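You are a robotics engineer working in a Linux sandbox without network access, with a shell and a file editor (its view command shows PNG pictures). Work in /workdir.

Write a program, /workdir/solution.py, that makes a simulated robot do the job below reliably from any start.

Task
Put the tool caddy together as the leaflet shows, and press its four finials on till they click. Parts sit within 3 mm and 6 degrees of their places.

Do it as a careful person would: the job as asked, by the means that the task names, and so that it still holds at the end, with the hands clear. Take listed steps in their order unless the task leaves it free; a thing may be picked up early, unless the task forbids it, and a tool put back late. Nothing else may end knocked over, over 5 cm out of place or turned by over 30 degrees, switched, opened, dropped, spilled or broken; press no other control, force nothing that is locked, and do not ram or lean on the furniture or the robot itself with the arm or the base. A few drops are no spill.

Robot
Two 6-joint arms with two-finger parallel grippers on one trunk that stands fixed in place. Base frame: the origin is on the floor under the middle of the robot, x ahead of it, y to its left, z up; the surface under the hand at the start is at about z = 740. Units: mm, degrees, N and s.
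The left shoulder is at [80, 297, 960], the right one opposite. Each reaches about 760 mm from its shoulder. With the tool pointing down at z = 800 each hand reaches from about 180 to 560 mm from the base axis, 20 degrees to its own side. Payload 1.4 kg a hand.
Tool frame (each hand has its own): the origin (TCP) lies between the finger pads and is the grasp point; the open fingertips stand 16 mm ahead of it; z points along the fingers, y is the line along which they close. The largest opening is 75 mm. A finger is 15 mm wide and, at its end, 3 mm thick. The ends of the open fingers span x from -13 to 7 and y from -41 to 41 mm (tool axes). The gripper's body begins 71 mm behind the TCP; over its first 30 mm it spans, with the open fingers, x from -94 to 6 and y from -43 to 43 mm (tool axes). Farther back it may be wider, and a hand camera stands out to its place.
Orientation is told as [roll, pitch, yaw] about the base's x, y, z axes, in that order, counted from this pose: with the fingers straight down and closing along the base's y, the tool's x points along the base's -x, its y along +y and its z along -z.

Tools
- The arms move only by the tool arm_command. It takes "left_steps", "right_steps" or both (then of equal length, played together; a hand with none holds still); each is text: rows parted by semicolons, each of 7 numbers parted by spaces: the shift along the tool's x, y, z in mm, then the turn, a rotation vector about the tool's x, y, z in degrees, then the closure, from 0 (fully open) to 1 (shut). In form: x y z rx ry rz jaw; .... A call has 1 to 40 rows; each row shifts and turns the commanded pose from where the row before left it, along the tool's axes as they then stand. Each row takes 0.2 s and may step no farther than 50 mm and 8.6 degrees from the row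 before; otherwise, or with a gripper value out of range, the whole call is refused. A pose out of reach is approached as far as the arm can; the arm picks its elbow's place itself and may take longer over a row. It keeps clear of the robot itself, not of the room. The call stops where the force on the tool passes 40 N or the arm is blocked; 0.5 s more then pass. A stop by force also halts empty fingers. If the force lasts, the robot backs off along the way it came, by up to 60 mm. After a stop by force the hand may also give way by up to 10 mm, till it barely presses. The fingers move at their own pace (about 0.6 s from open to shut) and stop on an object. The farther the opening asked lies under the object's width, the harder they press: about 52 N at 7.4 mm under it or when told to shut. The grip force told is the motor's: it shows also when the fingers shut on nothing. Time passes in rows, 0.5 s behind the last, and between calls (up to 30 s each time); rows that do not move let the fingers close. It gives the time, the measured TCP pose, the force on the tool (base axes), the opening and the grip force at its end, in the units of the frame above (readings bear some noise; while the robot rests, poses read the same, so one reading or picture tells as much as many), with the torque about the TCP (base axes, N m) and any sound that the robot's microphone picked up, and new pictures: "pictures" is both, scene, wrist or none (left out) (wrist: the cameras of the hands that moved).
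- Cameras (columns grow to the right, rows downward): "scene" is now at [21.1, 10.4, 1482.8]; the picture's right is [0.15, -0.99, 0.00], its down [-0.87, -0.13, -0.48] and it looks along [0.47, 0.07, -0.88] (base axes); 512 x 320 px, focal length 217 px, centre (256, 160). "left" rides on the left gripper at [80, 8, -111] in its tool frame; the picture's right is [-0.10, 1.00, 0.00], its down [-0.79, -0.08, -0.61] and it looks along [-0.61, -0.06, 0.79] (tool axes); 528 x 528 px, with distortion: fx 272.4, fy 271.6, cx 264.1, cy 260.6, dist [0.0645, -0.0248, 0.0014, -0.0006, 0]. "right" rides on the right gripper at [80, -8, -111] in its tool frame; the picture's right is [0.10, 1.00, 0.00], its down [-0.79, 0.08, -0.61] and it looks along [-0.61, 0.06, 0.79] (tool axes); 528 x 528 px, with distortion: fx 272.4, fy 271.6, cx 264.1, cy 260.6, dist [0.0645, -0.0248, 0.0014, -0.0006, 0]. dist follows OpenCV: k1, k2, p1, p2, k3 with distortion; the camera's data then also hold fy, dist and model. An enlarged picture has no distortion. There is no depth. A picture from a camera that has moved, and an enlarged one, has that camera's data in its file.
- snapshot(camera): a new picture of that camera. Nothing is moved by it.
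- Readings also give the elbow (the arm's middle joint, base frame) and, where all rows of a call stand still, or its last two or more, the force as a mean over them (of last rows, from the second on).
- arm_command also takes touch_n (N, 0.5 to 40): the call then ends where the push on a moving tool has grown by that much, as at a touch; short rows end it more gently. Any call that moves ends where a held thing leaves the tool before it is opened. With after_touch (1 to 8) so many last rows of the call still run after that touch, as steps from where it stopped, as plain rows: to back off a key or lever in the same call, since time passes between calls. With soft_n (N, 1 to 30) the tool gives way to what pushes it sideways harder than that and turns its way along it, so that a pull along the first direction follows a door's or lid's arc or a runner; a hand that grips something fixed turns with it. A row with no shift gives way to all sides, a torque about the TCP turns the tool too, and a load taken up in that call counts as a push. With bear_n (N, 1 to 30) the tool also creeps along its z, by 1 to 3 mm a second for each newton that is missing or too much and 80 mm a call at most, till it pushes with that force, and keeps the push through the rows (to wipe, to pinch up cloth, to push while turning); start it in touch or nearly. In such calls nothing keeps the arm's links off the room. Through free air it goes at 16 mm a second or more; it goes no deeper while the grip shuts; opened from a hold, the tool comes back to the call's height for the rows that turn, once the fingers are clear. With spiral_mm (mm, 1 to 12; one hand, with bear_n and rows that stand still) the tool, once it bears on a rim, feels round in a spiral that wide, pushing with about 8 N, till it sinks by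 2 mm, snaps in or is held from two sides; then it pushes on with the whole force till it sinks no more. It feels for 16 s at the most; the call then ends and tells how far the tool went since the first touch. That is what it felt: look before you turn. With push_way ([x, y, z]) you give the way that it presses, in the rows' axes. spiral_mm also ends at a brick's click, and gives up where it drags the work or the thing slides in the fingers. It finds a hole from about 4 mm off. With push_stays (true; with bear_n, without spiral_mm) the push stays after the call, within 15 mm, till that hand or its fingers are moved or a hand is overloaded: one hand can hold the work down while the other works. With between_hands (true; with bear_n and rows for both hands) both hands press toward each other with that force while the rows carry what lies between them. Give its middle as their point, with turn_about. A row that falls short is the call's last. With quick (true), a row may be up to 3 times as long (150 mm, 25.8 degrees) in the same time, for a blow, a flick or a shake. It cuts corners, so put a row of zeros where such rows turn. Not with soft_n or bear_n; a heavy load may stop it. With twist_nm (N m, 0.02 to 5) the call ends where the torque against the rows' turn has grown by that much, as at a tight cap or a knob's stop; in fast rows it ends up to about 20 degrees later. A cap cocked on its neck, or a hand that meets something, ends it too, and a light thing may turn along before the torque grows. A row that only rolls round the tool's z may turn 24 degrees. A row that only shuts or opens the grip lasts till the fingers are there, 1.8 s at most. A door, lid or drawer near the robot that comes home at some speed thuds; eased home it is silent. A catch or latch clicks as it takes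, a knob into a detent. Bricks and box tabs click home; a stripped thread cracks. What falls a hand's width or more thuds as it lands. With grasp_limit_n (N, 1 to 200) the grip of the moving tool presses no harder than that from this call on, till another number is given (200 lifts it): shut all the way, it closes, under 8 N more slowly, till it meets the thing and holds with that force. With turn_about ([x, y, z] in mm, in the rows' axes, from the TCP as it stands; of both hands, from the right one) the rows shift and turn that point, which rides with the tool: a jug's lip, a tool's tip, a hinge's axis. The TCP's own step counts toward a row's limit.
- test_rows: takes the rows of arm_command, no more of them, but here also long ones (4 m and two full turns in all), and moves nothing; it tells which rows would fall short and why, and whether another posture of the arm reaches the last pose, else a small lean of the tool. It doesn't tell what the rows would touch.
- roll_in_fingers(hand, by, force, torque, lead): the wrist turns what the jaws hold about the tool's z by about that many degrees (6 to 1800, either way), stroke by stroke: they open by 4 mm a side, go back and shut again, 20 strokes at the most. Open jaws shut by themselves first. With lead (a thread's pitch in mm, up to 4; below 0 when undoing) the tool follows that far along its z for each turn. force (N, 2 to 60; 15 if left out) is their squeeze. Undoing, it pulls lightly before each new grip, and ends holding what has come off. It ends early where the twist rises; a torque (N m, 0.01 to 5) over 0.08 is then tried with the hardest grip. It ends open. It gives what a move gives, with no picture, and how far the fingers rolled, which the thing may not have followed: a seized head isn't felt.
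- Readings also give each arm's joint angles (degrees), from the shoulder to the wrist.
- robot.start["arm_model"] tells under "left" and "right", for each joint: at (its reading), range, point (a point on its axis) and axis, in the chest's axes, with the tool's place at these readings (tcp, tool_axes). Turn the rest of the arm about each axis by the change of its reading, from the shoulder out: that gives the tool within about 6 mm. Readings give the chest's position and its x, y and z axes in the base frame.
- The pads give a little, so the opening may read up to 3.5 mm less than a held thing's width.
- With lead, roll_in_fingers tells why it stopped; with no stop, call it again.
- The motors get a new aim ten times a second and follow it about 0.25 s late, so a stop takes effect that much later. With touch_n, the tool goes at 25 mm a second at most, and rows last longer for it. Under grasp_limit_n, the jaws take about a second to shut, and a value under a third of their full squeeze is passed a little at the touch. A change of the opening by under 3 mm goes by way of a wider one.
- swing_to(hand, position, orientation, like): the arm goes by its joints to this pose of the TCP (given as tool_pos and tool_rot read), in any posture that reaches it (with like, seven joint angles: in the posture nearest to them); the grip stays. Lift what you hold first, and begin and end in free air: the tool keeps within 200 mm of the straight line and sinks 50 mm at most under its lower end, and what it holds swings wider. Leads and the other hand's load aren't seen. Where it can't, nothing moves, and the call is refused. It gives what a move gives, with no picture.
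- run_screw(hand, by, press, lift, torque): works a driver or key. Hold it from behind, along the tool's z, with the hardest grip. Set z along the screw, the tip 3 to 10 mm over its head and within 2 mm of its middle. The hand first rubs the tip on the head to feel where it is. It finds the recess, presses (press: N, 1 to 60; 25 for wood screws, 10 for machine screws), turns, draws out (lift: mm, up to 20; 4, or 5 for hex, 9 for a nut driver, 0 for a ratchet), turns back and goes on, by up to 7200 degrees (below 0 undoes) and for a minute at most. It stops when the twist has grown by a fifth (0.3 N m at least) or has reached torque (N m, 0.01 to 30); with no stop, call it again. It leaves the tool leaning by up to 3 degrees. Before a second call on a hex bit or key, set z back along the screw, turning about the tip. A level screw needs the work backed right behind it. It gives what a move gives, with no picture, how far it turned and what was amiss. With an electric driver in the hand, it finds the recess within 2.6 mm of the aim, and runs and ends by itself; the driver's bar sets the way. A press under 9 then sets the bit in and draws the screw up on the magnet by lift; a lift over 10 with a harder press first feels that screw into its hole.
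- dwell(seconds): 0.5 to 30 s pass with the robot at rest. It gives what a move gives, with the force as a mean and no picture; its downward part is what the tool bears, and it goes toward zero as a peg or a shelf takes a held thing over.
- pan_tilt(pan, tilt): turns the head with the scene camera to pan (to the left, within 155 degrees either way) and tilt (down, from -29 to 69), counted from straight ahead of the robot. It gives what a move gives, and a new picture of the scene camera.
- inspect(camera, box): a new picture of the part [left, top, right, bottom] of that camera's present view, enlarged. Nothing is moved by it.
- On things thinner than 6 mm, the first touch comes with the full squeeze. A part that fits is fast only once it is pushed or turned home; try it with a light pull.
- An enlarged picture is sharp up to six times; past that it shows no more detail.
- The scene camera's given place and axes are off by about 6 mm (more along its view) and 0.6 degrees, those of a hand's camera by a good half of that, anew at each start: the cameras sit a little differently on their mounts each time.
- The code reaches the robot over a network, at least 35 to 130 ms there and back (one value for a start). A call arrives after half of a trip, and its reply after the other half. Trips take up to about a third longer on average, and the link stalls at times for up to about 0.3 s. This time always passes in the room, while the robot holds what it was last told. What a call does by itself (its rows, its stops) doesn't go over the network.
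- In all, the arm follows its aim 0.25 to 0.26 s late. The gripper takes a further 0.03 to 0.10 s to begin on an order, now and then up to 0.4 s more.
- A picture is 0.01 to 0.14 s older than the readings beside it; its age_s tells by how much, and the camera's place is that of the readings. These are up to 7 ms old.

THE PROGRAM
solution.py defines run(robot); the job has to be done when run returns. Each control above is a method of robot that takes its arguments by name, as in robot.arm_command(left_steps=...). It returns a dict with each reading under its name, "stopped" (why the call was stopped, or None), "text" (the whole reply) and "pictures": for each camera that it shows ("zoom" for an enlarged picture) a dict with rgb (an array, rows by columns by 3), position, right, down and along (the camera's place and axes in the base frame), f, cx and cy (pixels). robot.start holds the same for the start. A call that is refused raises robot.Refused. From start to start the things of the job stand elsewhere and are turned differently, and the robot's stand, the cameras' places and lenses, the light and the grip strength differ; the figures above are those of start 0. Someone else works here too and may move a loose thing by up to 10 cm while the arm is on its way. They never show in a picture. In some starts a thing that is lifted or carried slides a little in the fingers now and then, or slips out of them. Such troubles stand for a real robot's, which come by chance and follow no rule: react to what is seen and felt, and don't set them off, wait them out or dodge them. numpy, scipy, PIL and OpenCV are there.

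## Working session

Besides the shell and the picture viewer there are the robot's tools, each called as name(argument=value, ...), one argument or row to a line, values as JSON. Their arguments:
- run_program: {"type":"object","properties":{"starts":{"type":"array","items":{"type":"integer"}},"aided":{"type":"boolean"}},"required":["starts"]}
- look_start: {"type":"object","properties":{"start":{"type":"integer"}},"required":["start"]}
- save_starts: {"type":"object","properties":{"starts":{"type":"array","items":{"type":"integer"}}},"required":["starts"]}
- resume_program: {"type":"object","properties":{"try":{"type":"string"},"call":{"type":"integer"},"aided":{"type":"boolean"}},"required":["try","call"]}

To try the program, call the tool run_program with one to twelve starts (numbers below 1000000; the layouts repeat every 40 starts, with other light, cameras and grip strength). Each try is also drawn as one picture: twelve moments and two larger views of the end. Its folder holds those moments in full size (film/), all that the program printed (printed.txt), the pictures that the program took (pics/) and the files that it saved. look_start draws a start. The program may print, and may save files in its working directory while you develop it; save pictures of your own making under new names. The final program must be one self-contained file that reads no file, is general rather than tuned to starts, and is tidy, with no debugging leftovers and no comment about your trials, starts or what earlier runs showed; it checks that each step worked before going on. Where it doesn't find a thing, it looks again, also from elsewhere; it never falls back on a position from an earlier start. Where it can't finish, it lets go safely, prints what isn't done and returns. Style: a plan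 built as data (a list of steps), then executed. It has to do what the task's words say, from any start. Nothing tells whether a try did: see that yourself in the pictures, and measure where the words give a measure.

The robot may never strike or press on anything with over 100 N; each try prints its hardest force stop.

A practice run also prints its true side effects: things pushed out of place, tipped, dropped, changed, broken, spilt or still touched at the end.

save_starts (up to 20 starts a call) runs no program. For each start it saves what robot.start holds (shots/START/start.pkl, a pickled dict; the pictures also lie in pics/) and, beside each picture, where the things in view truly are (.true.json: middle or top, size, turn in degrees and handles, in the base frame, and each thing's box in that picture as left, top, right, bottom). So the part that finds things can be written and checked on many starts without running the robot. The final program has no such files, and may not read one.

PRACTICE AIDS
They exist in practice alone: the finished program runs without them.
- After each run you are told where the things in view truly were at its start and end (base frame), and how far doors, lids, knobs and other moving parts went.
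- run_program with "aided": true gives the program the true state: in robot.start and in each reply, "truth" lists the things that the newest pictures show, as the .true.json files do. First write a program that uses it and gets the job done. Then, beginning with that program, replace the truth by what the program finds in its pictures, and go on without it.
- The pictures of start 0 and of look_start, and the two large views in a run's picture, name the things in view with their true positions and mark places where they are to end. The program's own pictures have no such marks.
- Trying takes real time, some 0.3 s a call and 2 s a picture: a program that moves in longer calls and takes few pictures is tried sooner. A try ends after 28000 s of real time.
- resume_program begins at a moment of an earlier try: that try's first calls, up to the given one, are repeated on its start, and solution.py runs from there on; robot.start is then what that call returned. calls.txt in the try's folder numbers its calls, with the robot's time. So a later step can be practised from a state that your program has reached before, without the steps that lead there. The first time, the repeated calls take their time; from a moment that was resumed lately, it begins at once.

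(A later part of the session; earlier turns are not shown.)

```bash
cd /workdir; cat src/h_bench.py src/i_choice.py
```

```text
# ----------------------------------------------------------------------------
# The bench: where everything is, and looking at it
# ----------------------------------------------------------------------------

TRUNK = (Shape([box(-100, 165, -470, 470, 798, 862)]), np.eye(4))
HANDS_UP = np.array([0.0, -20.0, 90.0, 60.0, 90.0, 0.0])


class Bench:
    def __init__(self, robot):
        self.robot, self.belief = robot, Belief()
        self.arms = [Arm(robot, self.belief, name) for name in SIDE]
        self.head = Body(self.belief, "head")
        self.base = Body(self.belief, "base", make_base())
        self.panel_rack = Body(self.belief, "panel rack", make_rack(40, 145, RACK_PITCH * np.arange(-3, 4)))
        self.post_rack = Body(self.belief, "post rack", make_rack(110, 26))
        self.stands = {self.base: BASE_TOP, self.panel_rack: RACK_TOP, self.post_rack: RACK_TOP}
        self.parts, self.table, self.walls, self.homes, self.troubled = [], None, [], {}, False
        for rack, contents, doubt in ((self.post_rack, IN_POST_RACK, (0.3, 0.3, 0.05, 0.2, 0.2, 1.0)),
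                                      (self.panel_rack, IN_PANEL_RACK, (1.0, 0.3, 0.05, 0.4, 0.1, 0.3))):
            for kind, seat in contents:
                self.add(kind).put(rack, seat, doubt)
        for arm in self.arms:
            fingers = Body(self.belief, "fingers", make_open_fingers())
            fingers.put(arm, np.eye(4), [0.05] * 6)
            observe({arm.camera: [View(robot.start["pictures"][arm.name])]}, fingers, [], least=0.4)

    def add(self, kind):
        self.parts.append(Body(self.belief, kind.name, kind.shape, kind))
        return self.parts[-1]

    def lose(self, part):
        part.holder = part.seat = None
        if part.kind is FINIAL:
            self.parts.remove(part)

    def on(self, holder):
        return [part for part in self.parts if part.holder is holder]

    def held(self):
        return [part for part in self.parts if part.holder in self.arms]

    def loose(self):
        return [part for part in self.on(None) if self.known(part)]

    def bodies(self, *but):
        return [body for body in (*self.stands, *self.parts) if body not in but and self.known(body)]

    def known(self, body):
        return body.seat is not None and (body.holder not in self.stands or body.holder.seat is not None)

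    def solids(self, *but):
        return self.walls + [body.solid() for body in self.bodies(*but)]

    def free_seats(self, kind):
        taken = [part.seat[:3, 3] for part in self.parts if part.kind is kind and part.fitted]
        return [seat for seat in kind.seats if all(norm(seat[:3, 3] - place) > 5 for place in taken)]

    def waiting(self, kind):
        return [part for part in self.parts if part.kind is kind and not part.fitted and self.known(part)]

    def guides(self, kind, seat):
        """The fitted parts into which, or onto which, a part goes."""
        return [part for part in self.parts if part.fitted and part.name == kind.guide
                and kind.shape.distance(carry(inv(seat) @ part.seat, [(0, 0, 65)]))[0] < 12]

    def target(self, kind, seat):
        """Where a part has to go, with its guides standing as they do."""
        guides = self.guides(kind, seat)
        if guides:
            meant = np.array([carry(inv(seat) @ guide.seat, (0, 0, 70)) for guide in guides])
            off = np.array([carry(inv(seat) @ guide.local(), (0, 0, 70)) for guide in guides]) - meant
            yaw = np.degrees((off[:, 1] * meant[:, 0]).sum() / ((meant[:, 0] ** 2).sum() + 1))
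            seat = seat @ flat(*off.mean(0)[:2], 0, yaw)
        return self.base.frame() @ seat

    def on_top(self, points):
        """How far points lie inside the edge of the table."""
        return -(points[..., :2] @ self.table[:, :2].T + self.table[:, 2]).max(-1)

    # The head's camera

    def head_picture(self, overview, points):
        """An enlarged picture of the head's camera that shows these points."""
        overview.frame = self.head.frame()
        pixels = np.clip(overview.pixels(points), 0, overview.size)
        area = np.clip(np.r_[pixels.min(0) - 8, pixels.max(0) + 8], 0, np.tile(overview.size, 2))
        view = View(self.robot.inspect(camera="scene", box=area.astype(int).tolist())["pictures"]["zoom"])
        view.frame = self.head.frame()
        return view

    def survey(self):
        """With the arms parked: finds the table, the leaflet, the base, the racks and the loose finials."""
        if self.head.seat is None:
            self.overview = View(self.robot.pan_tilt(pan=0, tilt=62)["pictures"]["scene"])
            self.head.put(None, self.overview.frame, (6, 6, 8, 0.6, 0.6, 0.6))
        ground = Ground([self.head_picture(self.overview, np.array(box(*xs, *ys, TABLE_Z, TABLE_Z)))
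                         for xs in ((470, 880), (180, 470)) for ys in ((-600, 0), (0, 600))])
        unknown = ground.cover([TRUNK] + [body.solid() for arm in self.arms for body in (arm, *self.on(arm))], 16)
        top = np.concatenate(ground.wide(ground.bare & ~unknown))
        self.table = ConvexHull(ground.places(top)).equations
        for arm in self.arms:
            arm.sides = np.percentile(ground.places(top)[:, 1], (0.2, 99.8)) + (-15, 15)
        unknown |= ~cv2.dilate(filled(ground.size, top).astype(np.uint8), disc(8)).astype(bool)
        for stand in self.stands:
            self.find_stand(ground, stand, unknown)
            if stand.seat is None:
                raise Trouble(f"the {stand.name} is not to be seen")
            unknown |= ground.cover([body.solid() for body in (stand, *self.on(stand))], 8)
        self.walls = []
        for cells in ground.wide(~ground.bare & ~unknown):
            outline = ground.places(cells[ConvexHull(cells).vertices])
            self.walls.append((Shape([[(x, y, z) for x, y in outline for z in (TABLE_Z, TABLE_Z + 280)]]), np.eye(4)))
            unknown |= filled(ground.size, cells)
        self.note_finials(ground, unknown)

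    def find_stand(self, ground, stand, unknown):
        height, along = self.stands[stand], self.on(stand)
        solids = [(stand.shape, shift(z=height))] + [(part.shape, shift(z=height) @ part.local()) for part in along]
        guesses = [shift(z=height) @ frame for score, frame in ground.find(solids, unknown) if score > 0.55]
        old, saved = stand.seat, self.belief.save() if stand.seat is not None else None
        if old is not None:
            guesses = [frame for frame in guesses if abs(wrap(yaw_of(frame) - yaw_of(stand.frame()))) < 90]
        if not guesses:
            return
        view = self.head_picture(self.overview, np.concatenate([carry(guesses[0] @ shift(z=-height) @ frame, shape.corners)
                                                                for shape, frame in solids]))
        tried = []
        for frame in guesses:
            stand.put(None, frame, on_table(6, 3))
            saved_now = self.belief.save()
            score = observe({self.head: [view]}, stand, self.bodies(stand, *along), along, least=0.3)
            tried.append((score, frame, self.belief.save()))
            self.belief.restore(saved_now)
        score, stand.seat, learnt = max(tried, key=lambda entry: entry[0])
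        if score < 0.3 and old is not None:
            stand.seat, learnt = old, saved
        self.belief.restore(learnt)

    def note_finials(self, ground, unknown):
        """Takes the red things for the loose finials; one that would be hidden stays where it was last seen."""
        places, loose = ground.finials(unknown), [part for part in self.on(None) if part.kind is FINIAL]
        for finial in loose:
            cell = np.clip(ground.cells(carry(finial.frame(), [(0, 0, 15)]))[0], 0, np.subtract(ground.size, 1))
            apart = [norm(place - finial.frame()[:2, 3]) for place in places]
            if min(apart, default=99) < 20:
                places.pop(int(np.argmin(apart)))
                finial.loosen(on_table(5, 0))
            elif ground.bare[tuple(cell.astype(int))]:
                self.parts.remove(finial)
        for place in places[:len(FINIAL.seats) - sum(part.kind is FINIAL for part in self.parts)]:
            self.add(FINIAL).put(None, shift(*place, TABLE_Z), on_table(9, 0))

    # The hands' cameras

    def find_finials(self, arm):
        """Notes the loose finials that a hand's camera shows."""
        view = arm.picture()
        view.frame = arm.camera.frame()
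        ground = Ground([view])
        solids = [TRUNK, arm.solid()] + self.solids(*self.loose())
        self.note_finials(ground, ground.cover(solids, 6) | (self.on_top(ground.everywhere) < -120))

    def watch(self, arm, point, wide):
        """The views of the idle hand, for a second angle on the work at a point; none unless it makes out the base."""
        watcher = next(other for other in self.arms if other is not arm)

        def made_out(view):
            return self.see({watcher.camera: [view]}, self.base, [None], 0.45, 0.4, self.on(self.base))

        if wide and not made_out(watcher.picture()):
            return {}
        view = watcher.close_up(point, 140)
        return {watcher.camera: [view]} if made_out(view) else {}

    def see(self, looks, body, doubts, good, least, along=(), seats=(np.eye(4),)):
        """Fits a body, allowing it more and more doubt, and other seats, till the fit is good; tells if it was found."""
        saved, seat, tried = self.belief.save(), body.seat, []
        for change, doubt in itertools.product(seats, doubts):
            self.belief.restore(saved)
            body.seat = seat @ change
            score = observe(looks, body, self.arms + self.bodies(body, *along), along, least, doubt)
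            tried.append((score - 0.04 * bool(tried), score, body.seat, self.belief.save()))
            if score >= good:
                break
        _, score, body.seat, learnt = max(tried, key=lambda entry: entry[0])
        if score < least:
            body.seat = seat
        self.belief.restore(learnt)
        return score >= least

    def see_stand(self, looks, stand, least=0.44):
        """Finds a stand with its parts, or else by itself, as they may lean; tells if it was found."""
        doubts = [on_table(0.5, 0.3), on_table(6, 3)]
        return any(self.see(looks, stand, doubts, 0.52, least, parts) for parts in dict.fromkeys([tuple(self.on(stand)), ()]))

    def see_base(self, arm, views, point, wide):
        """Finds the base in a hand's views and in the idle hand's; gives the views of both."""
        found = self.see_stand({arm.camera: views}, self.base, 0.44 if wide else 0.36)
        watched = self.watch(arm, point, wide)
        if not found and (wide or not watched):
            raise Trouble("the base is not where it was")
        return {arm.camera: views} | watched

    def see_part(self, looks, part):
        """Finds a part that stands in a rack, in the base or on the table."""
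        if part.holder is None:
            found = self.see(looks, part, [on_table(0.5, 0), on_table(10, 0)], 0.65, 0.4)
        elif part.holder is self.post_rack:
            quarters = [spin(z=yaw) for yaw in (0, 90, 180, 270)]
            found = self.see(looks, part, [(0.2, 0.2, 0, 0.1, 0.1, 1), (1, 1, 0.5, 2, 2, 3)], 0.66, 0.4, seats=quarters)
        else:
            found = self.see(looks, part, [(0.3, 0.2, 0.05, 0.2, 0.1, 0.2), (2, 1.5, 3, 3, 3, 2)], 0.55, 0.35)
        if not found:
            raise Trouble(f"the {part.name} is not where it was")

    def see_held(self, looks, part):
        """Finds a part in the fingers, where it may have slid or swung."""
        slight, wide = self.in_fingers(part, 0.2, 0.05), self.in_fingers(part, 7, 0.3)
        swung = [inv(part.seat) @ spin(y=angle) @ part.seat for angle in (0, 12, -12, 24, -24, 36, -36)]
        if not (self.see(looks, part, [slight, wide], 0.85, 0.45) or self.see(looks, part, [wide], 0.6, 0.3, seats=swung)):
            raise Trouble(f"the {part.name} is not seen in the fingers")

    @staticmethod
    def in_fingers(part, along, across):
        """The doubt about a held part, which can shift and turn along the pads far more than across them."""
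        axes, roll = part.seat[:3, :3].T ** 2, across if part.kind is FINIAL else min(1.5 * along, 5)
        return np.sqrt(np.r_[axes @ np.square([along, across, along]), axes @ np.square([across, roll, across])])
# ----------------------------------------------------------------------------
# Choosing arms, grips and ways
# ----------------------------------------------------------------------------

AMPLE, EASY, SCANT, NEVER = 12.0, 10.0, 1.0, -40.0


@dataclasses.dataclass
class Hold:
    """An arm grips a body in one of the ways of a grip, turned about the upright of a frame on that body."""
    score: float
    arm: Arm
    body: Body
    grip: Grip
    way: int
    frame: np.ndarray

    def tool(self):
        return self.body.frame() @ self.frame @ self.grip.ways[self.way][0]

    def above(self, height):
        """The tool drawn off: along the fingers from a finial, straight up from anything else."""
        tool = self.tool()
        return tool @ shift(z=height / tool[2, 2]) if self.body.kind is FINIAL else shift(z=height) @ tool


def rate_ways(arm, grip, frames, motions, solids=None):
    """For each way of gripping at the frames, and moving so from there: its rating at its best turn, and that turn."""
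    tools = grip.tools(frames)
    rooms = np.min([arm.room(motion @ tools) for motion in motions], axis=0)
    rates = np.minimum(rooms, AMPLE) + 0.02 * rooms - 0.004 * np.abs(inverse(arm.name, tools)[..., 5])
    if solids is not None:
        hand = make_hand(round(grip.gap), True)
        for way_tools, way_rates in zip(tools, rates):
            best = 0.0
            for k in np.argsort(-way_rates):
                if way_rates[k] > best:
                    clear = np.interp(clearance([(hand, way_tools[k])], solids, 9), (-9, -5, 0, 9), (-5, SCANT, 4, AMPLE))
                    way_rates[k] = min(way_rates[k], clear + 0.05 * way_rates[k])
                    best = max(best, way_rates[k])
    return np.maximum(rates.max(-1), NEVER), np.take(grip.turns, rates.argmax(-1))


def rate_taking(bench, arm, part, frames, solids=None):
    """The ratings for taking a part; while one of its kind is held, that one keeps its arm and its way."""
    rates, turns = rate_ways(arm, part.kind.grip, frames, (np.eye(4), shift(z=part.kind.lift)), solids)
    if part.holder in bench.arms:
        rates = np.where((part.holder is arm) & (np.arange(rates.shape[-1]) == part.way), AMPLE, NEVER) + 0 * rates
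    return rates, turns


def rate_setting(arm, kind, frames, solids=None):
    return rate_ways(arm, kind.grip, frames, (np.eye(4), shift(z=kind.entry + 16)), solids)


def join_rates(grip, taking, setting):
    """From ratings by (arm, part, way) and by (arm, seat, way): the scores by (arm, part, seat, way)."""
    a, b = taking[..., :, None, :], setting[..., None, :, :]
    low = np.minimum(a, b)
    return np.where(low < SCANT, low - 10, low + 0.1 * (np.maximum(a, b) - AMPLE) - grip.costs)


def pairings(scores):
    """All orders of seats for the parts, and how easy the hardest job of each order is."""
    parts, seats = scores.shape[-3:-1]
    orders = np.array(list(itertools.permutations(range(seats), parts)))
    jobs = scores.max((-4, -1))[..., np.arange(parts), orders]
    return orders, 0.85 * jobs.min(-1) + 0.15 * jobs.mean(-1)


def choose_job(bench, kind):
    """The hold and the seat of the first job in the best pairing of the waiting parts with the free seats."""
    parts, seats, arms = bench.waiting(kind), bench.free_seats(kind), bench.arms
    taking = np.array([[rate_taking(bench, arm, part, part.frame(), bench.solids(part, part.holder)) for part in parts]
                       for arm in arms])
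    setting = np.array([[rate_setting(arm, kind, bench.base.frame() @ seat, bench.solids(
        bench.base, *bench.held(), *(bench.guides(kind, seat) if kind is FINIAL else ()))) for seat in seats] for arm in arms])
    scores = join_rates(kind.grip, taking[:, :, 0], setting[:, :, 0])
    orders, eases = pairings(scores)
    i, j = max(enumerate(orders[eases.argmax()]), key=lambda ij: (parts[ij[0]].holder in arms, scores[:, ij[0], ij[1]].max()))
    a, way = np.unravel_index(scores[:, i, j].argmax(), scores[:, i, j].shape)
    hold = Hold(scores[a, i, j, way], arms[a], parts[i], kind.grip, way, spin(z=taking[a, i, 1, way]))
    return hold, seats[j] @ spin(z=setting[a, j, 1, way])


def choose_hold(bench, grips, motions, solids_for):
    """The best hold of a free hand among some grips, each a (body, frame on it, grip, cost)."""
    holds = []
    for (body, frame, grip, cost), arm in itertools.product(grips, bench.arms):
        if not bench.on(arm):
            rates, turns = rate_ways(arm, grip, body.frame() @ frame, motions, solids_for(body))
            scores = np.where(rates < SCANT, NEVER, rates - grip.costs - cost)
            way = scores.argmax()
            holds.append(Hold(scores[way], arm, body, grip, way, frame @ spin(z=turns[way])))
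    return max((hold for hold in holds if hold.score > NEVER), key=lambda hold: hold.score, default=None)


def choose_route(bench, arm, goal, gap):
    """Joint angles, row by row, of the lowest route to a posture that keeps the hand and its load clear."""
    held = bench.on(arm)
    mine = [(make_hand(round(max(gap, arm.opening)), True), np.eye(4))] + [(part.shape, part.local()) for part in held]
    solids = bench.solids(*held) + [other.solid() for other in bench.arms if other is not arm]

    def clear(tool):
        placed = [(shape, tool @ frame) for shape, frame in mine]
        points = np.concatenate([carry(frame, shape.corners) for shape, frame in placed])
        return min(clearance(placed, solids), arm.space(*carry(tool, HAND_CORNERS).T).min() + 10, points[:, 2].min() - TABLE_Z)

    ends_at = arm.frame(), arm.frame(goal)
    ends_clear = [clear(tool) for tool in ends_at]
    best = (-np.inf, None)
    for height, inward in itertools.product((0, 880, 920, 955, 990, 1025), (0, 60)):
        stops = []
        for tool in ends_at:
            way_in = np.array([60, 300 * SIDE[arm.name]]) - tool[:2, 3]
            if height > tool[2, 3] + 10 or inward:
                stops.append(arm.near(shift(*inward * way_in / norm(way_in), max(height - tool[2, 3], 0)) @ tool))
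        route, margin = arm.route(*stops, goal), np.inf
        for q in route[1:-1]:
            tool = arm.frame(q)
            needed = min(25, *(at_end + 0.15 * norm(tool[:3, 3] - end[:3, 3]) for end, at_end in zip(ends_at, ends_clear)))
            margin = min(margin, clear(tool) - needed)
            if margin <= best[0]:
                break
        if margin > best[0]:
            best = (margin, route)
        if margin > -3:
            break
    return best[1]
```

```bash
cd /workdir; cat src/j_room.py src/k_hands.py
```

```text
# ----------------------------------------------------------------------------
# Choosing where to slide the base and the racks, so that the hands reach
# ----------------------------------------------------------------------------

def slides(bench, stand):
    """The motions on offer for a stand, and what each costs; the first is to stay."""
    if stand is bench.base:
        steps = itertools.product(range(-240, 91, 30), range(-150, 151, 30), (0, -30, 30, -60, 60))
    elif stand is bench.panel_rack:
        steps = [(*stand.frame()[:2, :2] @ (aside, along), yaw)
                 for aside, along, yaw in itertools.product((0, -20, 20), range(-270, 271, 15), (0, -10, 10, -20, 20))]
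    else:
        steps = itertools.product(range(-120, 121, 30), range(-120, 121, 30), (0,))
    steps = np.array(sorted(steps, key=norm))
    middle = shift(*stand.frame()[:3, 3])
    motions = np.array([middle @ flat(x, y, 0, yaw) @ inv(middle) for x, y, yaw in steps])
    corners = carry(stand.frame(), stand.shape.corners) if stand is bench.base else stand.frame()[None, :3, 3]
    inside = bench.on_top(corners @ motions[:, :3, :3].transpose(0, 2, 1) + motions[:, None, :3, 3]).min(1)
    keep = inside >= min(8 if stand is bench.base else 70, inside[0])
    return motions[keep], (norm(steps[:, :2], axis=1) / 150 + np.abs(steps[:, 2]) / 60)[keep]


def ease_after(bench, kind, stand, motions):
    """How easy the hardest job of a kind would be after each motion; a rack is taken to follow the base's needs."""
    def taking(arm, part):
        if part.holder is stand:
            return rate_taking(bench, arm, part, motions @ part.frame())[0]
        rates = rate_taking(bench, arm, part, part.frame()[None])[0]
        if part.holder in bench.stands:
            at_best = rate_taking(bench, arm, part, slides(bench, part.holder)[0] @ part.frame())[0].max(0)
            rates = np.maximum(rates, at_best - (7 if kind is POST else 1))
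        return rates

    base = (motions if stand is bench.base else np.eye(4)[None]) @ bench.base.frame()
    taking = np.moveaxis(np.array([[taking(arm, part) for part in bench.waiting(kind)] for arm in bench.arms]), 2, 0)
    setting = np.array([rate_setting(arm, kind, base[:, None] @ np.array(bench.free_seats(kind)))[0] for arm in bench.arms])
    return np.minimum(pairings(join_rates(kind.grip, taking, np.moveaxis(setting, 1, 0)))[1].max(-1), EASY)


def grips_on(bench, stand):
    """Where a stand can be taken hold of: (body, frame on it, grip, cost)."""
    parts = bench.on(stand)
    if stand is bench.base:
        own = [(spin(z=90), BASE_RIB)] * all(part.kind is POST for part in parts)
    elif stand is bench.panel_rack:
        own = [(shift(y=y), RACK_RIB) for y in RACK_PITCH * np.arange(-2.5, 3)
               if all(abs(part.seat[1, 3] - y) > RACK_PITCH for part in parts)]
    else:
        own = [(shift(x=x), ACROSS_RACK) for x in (0, -58, 58) if not parts]
    return ([(stand, frame, grip, norm(frame[:3, 3]) / 100) for frame, grip in own]
            + [(part, np.eye(4), part.kind.grip, 4 + norm(part.seat[:2, 3]) / 100) for part in parts if part.kind is not FINIAL])


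def slid(stand, motion, share):
    """A stand's motion part of the way."""
    return blend(stand.frame(), motion @ stand.frame(), share) @ inv(stand.frame())


def swept(bench, stand, motion):
    """The solids of a stand and its parts at steps along a motion."""
    count = int(norm((motion @ stand.frame() - stand.frame())[:3, 3]) / 40 + abs(yaw_of(motion)) / 20) + 1
    return [(body.shape, slid(stand, motion, k / count) @ body.frame())
            for k in range(count, 0, -1) for body in (stand, *bench.on(stand))]


def stays_in_slot(board, motion):
    """A board drags its rack along only across the slot."""
    way = inv(board.frame()) @ motion @ board.frame()
    along, across, _ = np.abs(turn((0, 0, -yaw_of(way) / 2)) @ way[:3, 3])
    return along < 4 + 0.2 * across


def hold_for(bench, stand, motion):
    """A hold by which to slide a stand, if only loose finials are in its way."""
    mine = [stand, *bench.on(stand)]
    fixed = bench.solids(*mine, *bench.loose(), *bench.held())
    now, on_the_way = [body.solid() for body in mine], swept(bench, stand, motion)
    for obstacles, wanted in ((bench.walls, 8), ([TRUNK], 8), (fixed[len(bench.walls):], 18)):
        needed = clearance(now, obstacles, wanted)
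        if clearance(on_the_way, obstacles, needed) < needed:
            return None
    motions = [shift(z=z) @ slid(stand, motion, share) for share, z in ((0, 0), (0, 35), (0.5, 0), (1, 0), (1, 35))]
    at_goal = [(shape, inv(motion) @ frame) for shape, frame in fixed]
    grips = [grip for grip in grips_on(bench, stand) if grip[0].holder is not bench.panel_rack or stays_in_slot(grip[0], motion)]
    return choose_hold(bench, grips, motions, lambda body: bench.solids(body, stand) + at_goal)


def in_the_way(bench, solids):
    return [part for part in bench.loose() if clearance([part.solid()], solids) < 20]


def choose_slide(bench, stand, kind):
    """The motion of a stand that makes the jobs of a kind, and those to come, markedly easier; or None."""
    kinds = [later for later in KINDS[KINDS.index(kind):-1]
             if any(stand in (bench.base, part.holder) for part in bench.waiting(later))]
    urgent = kinds if stand is bench.base else [kind]
    if min((ease_after(bench, other, stand, np.eye(4)[None])[0] for other in urgent), default=EASY) > EASY - 3:
        return None
    motions, costs = slides(bench, stand)
    eases = np.array([ease_after(bench, other, stand, motions) for other in kinds])
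    values = eases[0] + 0.6 * eases.min(0) + 0.2 * eases.mean(0) - costs
    best = (values[0] + 2, None)
    for k in np.argsort(-values)[:150]:
        if values[k] <= best[0]:
            break
        hold = hold_for(bench, stand, motions[k])
        if hold:
            value = values[k] - len(in_the_way(bench, swept(bench, stand, motions[k]))) - max(6 - hold.score, 0) / 3
            best = max(best, (value, motions[k]), key=lambda entry: entry[0])
    say('slide?', stand.name, 'now', eases[:, 0], 'best', eases[:, values.argmax()], values[0], best[0])
    return best[1]


def choose_spot(bench, arm, part, keep_off):
    """A free place on the table, within easy reach, where a held part can be set down."""
    kind, spots = part.kind, np.array(list(itertools.product(range(230, 520, 25), range(-450, 451, 25), [TABLE_Z + 10])), float)
    solids = bench.solids(part) + keep_off
    free = np.min([shape.distance(carry(inv(frame), spots)) for shape, frame in solids] + [bench.on_top(spots) + 20], axis=0)
    frames = np.array([shift(x, y, TABLE_Z - kind.feet[0][2]) for x, y, _ in spots])
    rates = {each: rate_setting(each, kind, frames)[0] for each in bench.arms}
    values = np.minimum(rates[arm][:, part.way], EASY) + np.max([rate.min(1) for rate in rates.values()], axis=0) / 4
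    values += np.minimum(free - kind.feet[-1][0], 65) / 6 - np.abs(spots[:, 1]) / 150
    for k in np.argsort(-np.where(free - kind.feet[-1][0] > 35, values, -np.inf))[:30]:
        rate, turn_there = rate_setting(arm, kind, frames[k], bench.solids(part))
        if rate[part.way] > 4:
            return frames[k] @ spin(z=turn_there[part.way])
    raise Trouble(f"there is no free place for the {part.name}")
# ----------------------------------------------------------------------------
# Taking, carrying and fitting
# ----------------------------------------------------------------------------

HOVER = 7.0
PECKS = [(0, 0), (0, 0), (0, 0), (1, 0), (-1, 0), (0, 1), (0, -1), (0, 0)]
SEATING_N, SNAPPING_N = (10,), (14, 22, 28, 33, 37)
LOOKOUTS = [(275, 120, -90), (275, 290, 90), (430, 150, 0), (430, 400, 0)]


def go(bench, arm, posture, gap=None):
    gap = arm.gap if gap is None else gap
    arm.follow(choose_route(bench, arm, posture, gap), gap, rest=2)


def watching(bench, arm, work):
    """A posture out at the side, clear of the other hand's work, from which a hand's camera overlooks the base."""
    side, point = SIDE[arm.name], carry(bench.base.frame(), (0, 0, 55))
    options = np.array(list(itertools.product((160, 200, 240, 280), (480, 440, 400, 360), (1030, 1080, 1130), (40, 60, 80))))
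    tools = np.array([arm.aimed(np.array([x, side * y, z]), -side * yaw, point) for x, y, z, yaw in options])
    rooms = np.minimum(arm.room(tools), (norm(tools[:, :2, 3] - work[:2], axis=1) - 170) / 4)
    best = np.argmax(np.minimum(rooms, 6) + options @ (0, 0.015, -0.015, -0.005))
    return arm.near(tools[best]) if rooms[best] > 0 and not bench.on(arm) else HANDS_UP


def park(bench, arm, posture):
    if np.abs(posture - arm.q).max() > 9:
        go(bench, arm, posture, None if bench.on(arm) else WIDEST)


def travel(bench, arm, tool, gap=None):
    """Takes a hand to or near a pose; the other one is parked first."""
    for other in bench.arms:
        if other is not arm:
            park(bench, other, watching(bench, other, tool[:3, 3]))
    go(bench, arm, arm.near(tool), gap)


def look_at(bench, arm, body):
    """Finds a stand, a part with its stand, or a loose part with the hand's camera."""
    looks, stand = {arm.camera: [arm.picture()]}, body.holder or body
    if body.holder is bench.base:
        looks = bench.see_base(arm, looks[arm.camera], carry(body.frame(), body.shape.middle), wide=False)
    elif stand in bench.stands and not bench.see_stand(looks, stand):
        raise Trouble(f"the {stand.name} is not where it was")
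    if body not in bench.stands:
        bench.see_part(looks, body)


def above(body, tool):
    """How far a tool has to rise for its fingertips to be level with a body's top."""
    return carry(body.frame(), body.shape.corners)[:, 2].max() - carry(tool, (0, 0, 16))[2]


def take_hold(bench, hold):
    """Brings the fingers round a thing and shuts them."""
    arm, body, grip = hold.arm, hold.body, hold.grip
    rise = above(body, hold.tool()) + 11
    travel(bench, arm, hold.above(rise + 40), grip.gap)
    look_at(bench, arm, body)
    for _ in range(6):
        arm.settle(hold.above(rise))
        look_at(bench, arm, body)
        off = carry(inv(hold.above(rise)) @ arm.frame(), (0, 0, 16)) - (0, 0, 16)
        say('pre-grasp', off)
        if abs(off[1]) > 2.5 or norm(off) > 5:
            continue
        short = arm.sink_to(hold.tool())
        say('down', (inv(hold.tool()) @ arm.frame())[:3, 3], turn_of(inv(hold.tool()) @ arm.frame()))
        if short < 3:
            break
        arm.glide(hold.above(rise), 8)
    else:
        raise Trouble(f"the fingers did not get round the {body.name}")
    arm.ease()
    arm.grip(0)
    say('opening', arm.opening)
    if not -4.5 < arm.opening - grip.width < 2:
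        raise Trouble(f"the fingers did not shut on the {body.name}")


def release(bench, arm, body, grip):
    """Opens the fingers and draws them off upward."""
    arm.ease()
    arm.grip(grip.gap)
    arm.rise(10, 5)
    arm.rise(above(body, arm.frame()) + 25)
    arm.take_aim()


def check_held(arm, part):
    if arm.opening < part.kind.grip.width - 4.5:
        raise Trouble(f"the {part.name} has slipped out")


def pick(bench, hold):
    arm, part, kind = hold.arm, hold.body, hold.body.kind
    take_hold(bench, hold)
    off = inv(hold.tool()) @ arm.frame()
    tool = kind.grip.ways[hold.way][0] @ pose(off[:3, 3] * (1, 0, 1), turn(turn_of(off) * (0, 1, 0)))
    lift = max(kind.lift, kind.entry + 20) if part.holder is bench.base else kind.lift
    first = hold.above(20) @ inv(hold.tool()) @ arm.frame()
    part.put(arm, inv(tool), [0] * 6, tool[:3, 3])
    part.loosen(bench.in_fingers(part, 1.2, 0.35))
    part.way = hold.way
    arm.glide(first, 5)
    arm.rise(lift - 20)
    check_held(arm, part)


def insert(bench, arm, part, seat):
    """Lowers a held part into its seat; where it meets an edge, lifts it, looks and tries again."""
    kind = part.kind

    def tool(height, aside=(0, 0)):
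        return bench.target(kind, seat) @ shift(*aside, height) @ inv(part.local())

    def feet():
        return carry(inv(bench.target(kind, seat)) @ part.frame(), kind.feet) - kind.feet

    def look(close):
        check_held(arm, part)
        points = carry(part.frame(), kind.feet)
        nearest = points[norm(points - arm.camera.frame()[:3, 3], axis=1).argmin()]
        views = [arm.picture()] + ([arm.close_up(nearest, 200)] if close else [])
        looks = bench.see_base(arm, views, points.mean(0), wide=not close)
        bench.see_held(looks, part)
        for guide in bench.guides(kind, seat):
            bench.see(looks, guide, [(0.1, 0.1, 0, 0.05, 0.05, 0.3)], 0.5, 0.45)
        say('feet', len(looks), feet().ravel(), 'held', bench.belief[part])

    def lined_up(aside):
        return np.abs(feet()[:, :2] - aside).max() < 1.3 and feet()[:, 2].min() > kind.entry + HOVER - 4

    def line_up(aside):
        for _ in range(3):
            for _ in range(2):
                arm.settle(tool(kind.entry + HOVER, aside))
                say('settled', aside, feet().ravel())
                if lined_up(aside) or feet()[:, 2].mean() > kind.entry + HOVER + 5:
                    break
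            look(close=True)
            if lined_up(aside):
                break

    def lower(aside):
        for step, height in enumerate((*np.arange(kind.entry - 10, 2, -12), -7)):
            arm.glide(tool(height, aside), 3.5 if step < 2 else 6)
            say('lower', float(height), feet().ravel(), arm.load())
            check_held(arm, part)
            if height > 15 and (step == 1 or arm.load() > TOUCH_N):
                look(close=True)
            if feet()[:, 2].max() > height + 8:
                break
        return kind is FINIAL or feet()[:, 2].max() < min(kind.entry - 4, 45)

    def press():
        with contextlib.suppress(Trouble):
            for force in SNAPPING_N if kind is FINIAL else SEATING_N:
                if not arm.clicked and (force < 15 or feet()[:, 2].mean() < kind.entry):
                    arm.push(force, carry(part.frame(), np.mean(kind.feet, axis=0)))
                    say('pushed', feet().ravel(), arm.opening)
        arm.ease()
        say('eased', feet().ravel())
        return arm.clicked or feet()[:, 2].mean() < 3.5

    travel(bench, arm, tool(kind.entry + 45))
    look(close=False)
    arm.clicked = False
    for aside in PECKS:
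        line_up(aside)
        if lower(aside) and press():
            return
        say('MISS', kind.name)
        arm.rise(kind.entry + HOVER + 5 - feet()[:, 2].min(), 6)
        look(close=True)
    raise Trouble(f"the {part.name} does not go in")


def let_go(bench, arm, part, seat):
    """Lets go of a part in its seat and, unless it has clicked, looks whether it sits there."""
    kind, seat = part.kind, inv(bench.base.frame()) @ bench.target(part.kind, seat)
    part.put(bench.base, seat, (0.5, 0.5, 0.3, 0.6, 0.6, 0 if kind is FINIAL else 1.2))
    part.fitted = kind is FINIAL and arm.clicked
    release(bench, arm, part, kind.grip)
    if not part.fitted:
        look_at(bench, arm, part)
        say('slack', bench.belief[part])
        part.fitted = (carry(inv(seat) @ part.local(), kind.feet) - kind.feet)[:, 2].max() < 2.5


def set_down(bench, arm, part, keep_off=()):
    """Stands a held part on a free place of the table."""
    spot = choose_spot(bench, arm, part, list(keep_off))
    travel(bench, arm, shift(z=35) @ spot @ inv(part.local()))
    check_held(arm, part)
    bench.see_held({arm.camera: [arm.picture()]}, part)
    arm.settle(shift(z=10) @ spot @ inv(part.local()))
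    arm.glide(shift(z=-6) @ spot @ inv(part.local()), 4)
    part.put(None, flat(*part.frame()[:2, 3], spot[2, 3], yaw_of(part.frame())), on_table(3, 0))
    release(bench, arm, part, part.kind.grip)
    look_at(bench, arm, part)


def search_finials(bench, wanted):
    """Looks with the hands' cameras into the places that are hidden from the head."""
    for (x, y, yaw), arm in itertools.product(LOOKOUTS, bench.arms):
        if len(bench.waiting(FINIAL)) < wanted:
            travel(bench, arm, tool_pose((x, y * SIDE[arm.name], 960), (0, 0, yaw * SIDE[arm.name])))
            bench.find_finials(arm)


def move_finial(bench, finial, keep_off=()):
    hold = choose_hold(bench, [(finial, np.eye(4), FINIAL.grip, 0)], (np.eye(4), shift(z=FINIAL.lift)), bench.solids)
    if hold:
        pick(bench, hold)
        set_down(bench, hold.arm, finial, keep_off)
    return hold is not None


def slide(bench, stand, goal):
    """Slides a stand over the table, after moving the finials that are in its way."""
    motion = goal @ inv(stand.frame())
    for finial in in_the_way(bench, swept(bench, stand, motion)):
        move_finial(bench, finial, swept(bench, stand, motion))
    hold = hold_for(bench, stand, motion)
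    if hold is None:
        raise Trouble(f"the {stand.name} cannot be slid")
    say('SLIDE', stand.name, stand.frame()[:2, 3], '->', goal[:2, 3], yaw_of(motion), hold.arm.name, hold.body.name, hold.score)
    arm = hold.arm
    take_hold(bench, hold)
    start, tool = stand.frame(), inv(stand.frame()) @ arm.frame()
    bench.homes.setdefault(stand, start)
    length = norm((goal - start)[:3, 3]) + 1.5 * abs(yaw_of(goal @ inv(start)))
    arm.haul(lambda share: blend(start, goal, share) @ tool, length)
    now = arm.frame() @ inv(tool)
    stand.put(None, flat(*now[:2, 3], bench.stands[stand], yaw_of(now)), on_table(3, 2))
    release(bench, arm, hold.body, hold.grip)
    look_at(bench, arm, stand)
    say('slid', (inv(goal) @ stand.frame())[:3, 3], yaw_of(inv(goal) @ stand.frame()))
```

```bash
cd /workdir; cat src/z_run.py; cat dev/spy.py; cat lg.sh build.sh; ls runs/024_start42
```

```text
# ----------------------------------------------------------------------------
# The steps of the job
# ----------------------------------------------------------------------------

def clear_hands(bench, _=None):
    """Lifts the hands off whatever they are at, and holds them up out of the way."""
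    for arm in bench.arms:
        for part in bench.on(arm):
            if arm.opening < part.kind.grip.width - 4.5:
                bench.lose(part)
        if bench.table is None:
            arm.follow(arm.route(HANDS_UP))
        elif arm.frame()[2, 3] < 940:
            arm.ease()
            if not bench.on(arm) and arm.gap == 0:
                arm.grip(arm.opening + 8)
            arm.glide(shift(x=max(215 - arm.frame()[0, 3], 0), z=20) @ arm.frame(), 5)
            arm.rise(925 - arm.frame()[2, 3])
            arm.take_aim()
    for arm in bench.arms:
        park(bench, arm, HANDS_UP)


def take_stock(bench, _=None):
    """Finds everything anew."""
    clear_hands(bench)
    bench.survey()
    for body in bench.bodies(): body.holder is None and say(body.name, body.frame()[:3, 3], yaw_of(body.frame()))
    for part in bench.held():
        if part.kind is FINIAL:
            set_down(bench, part.holder, part)


def empty_hands(bench, _=None):
    for part in bench.held():
        set_down(bench, part.holder, part)


def gather_finials(bench, _):
    """Finds all finials, and brings those close under the robot into the open while nothing tall stands near."""
    search_finials(bench, len(FINIAL.seats))
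    for finial in bench.waiting(FINIAL):
        if finial.frame()[0, 3] < 215:
            move_finial(bench, finial)


def fit_all(bench, kind):
    """Fits the parts of a kind one by one, first sliding the base or their rack where the hands would not reach."""
    while bench.free_seats(kind):
        if kind is FINIAL:
            search_finials(bench, 1)
        if not bench.waiting(kind):
            raise Trouble(f"a {kind.name} is not to be seen")
        for stand in dict.fromkeys([bench.base] + [part.holder for part in bench.waiting(kind)]):
            motion = choose_slide(bench, stand, kind) if stand in bench.stands else None
            if motion is not None:
                slide(bench, stand, motion @ stand.frame())
        hold, seat = choose_job(bench, kind)
        if kind is FINIAL and hold.score < 4 and move_finial(bench, hold.body):
            hold, seat = choose_job(bench, kind)
        arm, part = hold.arm, hold.body
        say('JOB', kind.name, hold.score, arm.name, part.frame()[:3, 3], kind.grip.ways[hold.way][0][:3, 3], 'lean', np.degrees(np.arccos(-kind.grip.ways[hold.way][0][2, 2])), seat[:3, 3])
        if hold.score < -9:
            raise Trouble(f"a {kind.name} or its seat is out of reach")
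        if part.holder is not arm:
            pick(bench, hold)
        insert(bench, arm, part, seat)
        let_go(bench, arm, part, seat)
        if not part.fitted:
            raise Trouble(f"the {kind.name} does not sit right")


def put_back(bench, _):
    """Slides the racks that were moved back to where they stood."""
    for rack, home in list(bench.homes.items()):
        def astray():
            return norm((rack.frame() - home)[:3, 3]) > 22 or abs(yaw_of(inv(home) @ rack.frame())) > 12

        if rack is not bench.base and astray():
            slide(bench, rack, home)
            if astray():
                raise Trouble(f"the {rack.name} is not back in its place")


@dataclasses.dataclass
class Step:
    name: str
    action: object
    subject: object = None
    tries: int = 5
    vital: bool = True


PLAN = [Step("find the parts", take_stock),
        Step("gather the finials", gather_finials, tries=2, vital=False),
        Step("stand the four posts in the base", fit_all, POST),
        Step("set the two dividers into their slots", fit_all, DIVIDER),
        Step("slide the two long panels between the posts", fit_all, LONG_PANEL),
        Step("slide the two short panels between the posts", fit_all, SHORT_PANEL),
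        Step("set the handle board into the dividers", fit_all, HANDLE),
        Step("press the four finials on", fit_all, FINIAL),
        Step("put the racks back", put_back),
        Step("take the hands away", clear_hands)]
GIVING_UP = [Step("set down what is held", empty_hands, tries=2), Step("put the racks back", put_back, tries=2),
             Step("take the hands away", clear_hands, tries=2)]


def carry_out(bench, step):
    """Does a step; after trouble it takes stock and tries again, till all its tries have fitted nothing."""
    troubles = []
    while troubles.count(sum(part.fitted for part in bench.parts)) < step.tries:
        try:
            if bench.troubled and step.action is not take_stock:
                take_stock(bench)
            bench.troubled = False
            step.action(bench, step.subject)
            return True
        except (Trouble, bench.robot.Refused) as trouble:
            print(f"Trouble in the step '{step.name}': {trouble}.")
            say('TROUBLE', trouble)
            bench.troubled = True
            troubles.append(sum(part.fitted for part in bench.parts))
    return False


def run(robot):
    bench = Bench(robot)
    for k, step in enumerate(PLAN):
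        if not carry_out(bench, step) and step.vital:
            print("Not done:", "; ".join(later.name for later in PLAN[k:]))
            for last in GIVING_UP:
                bench.troubled = False
                carry_out(bench, last)
            return
    print("The caddy is put together.")
# ---- development only ----
import pickle, time, traceback
np.set_printoptions(precision=2, suppress=True, linewidth=200)
LOG = {'calls': [], 'obs': [], 'lines': [], 'data': []}
def say(*a):
    t = LOG['calls'][-1][2].get('t') if LOG['calls'] else 0
    LOG['lines'].append(f"[{len(LOG['calls'])}] " + ' '.join(str(np.round(x, 2)) if isinstance(x, (float, np.ndarray)) else str(x) for x in a))
class Spy:
    def __init__(s, robot): s._r = robot; s.start = robot.start; s.Refused = robot.Refused
    def __getattr__(s, name):
        f = getattr(s._r, name)
        def call(**k):
            r = f(**k)
            LOG['calls'].append((name, k, {a: b for a, b in r.items() if a not in ('pictures',)}))
            for c, p in (r.get('pictures') or {}).items(): p['id'] = LOG['pics'] = LOG.get('pics', -1) + 1
            if r.get('stopped'): say('STOPPED', r['stopped'])
            return r
        return call
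_View_init = View.__init__
def _init(self, picture):
    _View_init(self, picture); self.id = picture.get('id')
View.__init__ = _init
_observe = observe
def observe(looks, body, others, along=(), *a, **k):
    camera = list(looks)[0]; before = body.frame(); eyes0 = [c.frame() for c in looks for v in looks[c]]; t0 = time.process_time()
    score = _observe(looks, body, others, along, *a, **k)
    rel = inv(inv(eyes0[0]) @ before) @ inv(camera.frame()) @ body.frame()
    LOG['obs'].append(dict(n=len(LOG['calls']), ids=[v.id for c in looks for v in looks[c]], cam=camera.name, eyes0=eyes0, eyes=[c.frame() for c in looks for v in looks[c]], before=before, score=score,
        things=[(b.name, b.frame()) for b in (body, *along)], others=[(b.name, b.frame(), getattr(b, 'opening', None)) for b in others]))
    say(f"obs{len(LOG['obs'])-1}", '+'.join(c.name[0] for c in looks), body.name, f"s={score:.2f}", rel[:3, 3].round(1), turn_of(rel).round(1), f"{time.process_time()-t0:.1f}s")
    return score
class Enough(BaseException): pass
_take_stock = take_stock
def take_stock(bench, _=None):
    LOG['stocks'] = LOG.get('stocks', 0) + 1
    if LOG['stocks'] > globals().get('MOST_STOCKS', 4): raise Enough()
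    _take_stock(bench)
_run = run
def run(robot):
    t0 = time.time()
    try: _run(Spy(robot))
    except Enough: print('ENOUGH')
    except Exception: say(traceback.format_exc()); print(traceback.format_exc()[-900:])
    finally:
        pickle.dump(LOG, open('log.pkl', 'wb')); open('log.txt', 'w').write('\n'.join(LOG['lines']) + '\n')
        print('real %.0f s, calls %d' % (time.time() - t0, len(LOG['calls'])))
#!/bin/bash
# lg.sh run from to [pattern to drop]
sed -E 's/ +/ /g; s/\[ /[/g; s/ \]/]/g; s/-?0\.0*([] ])/0\1/g' runs/$1/log.txt | awk -F'[][]' -v a=$2 -v b=$3 '$2>=a && $2<=b' | grep -v -E "${4:-^$}" | cut -c1-${5:-130}
#!/bin/bash
# build.sh final | dev | <experiment file>
cd /workdir
join() { for f in "$@"; do cat $f; echo; echo; done; }
case $1 in
 final) join src/[a-z]_*.py | grep -v -E '(^ *| and |: )say\(' | sed -e :a -e '/^\n*$/{$d;N;ba' -e '}' > solution.py;;
 dev) join src/[a-z]_*.py dev/spy.py > solution.py;;
 *) join src/[a-z]_*.py $1 dev/spy.py > solution.py;;
esac
python -m py_compile solution.py && wc -l solution.py
calls.txt
film
film.png
log.pkl
log.txt
pics
printed.txt
solution.py
```

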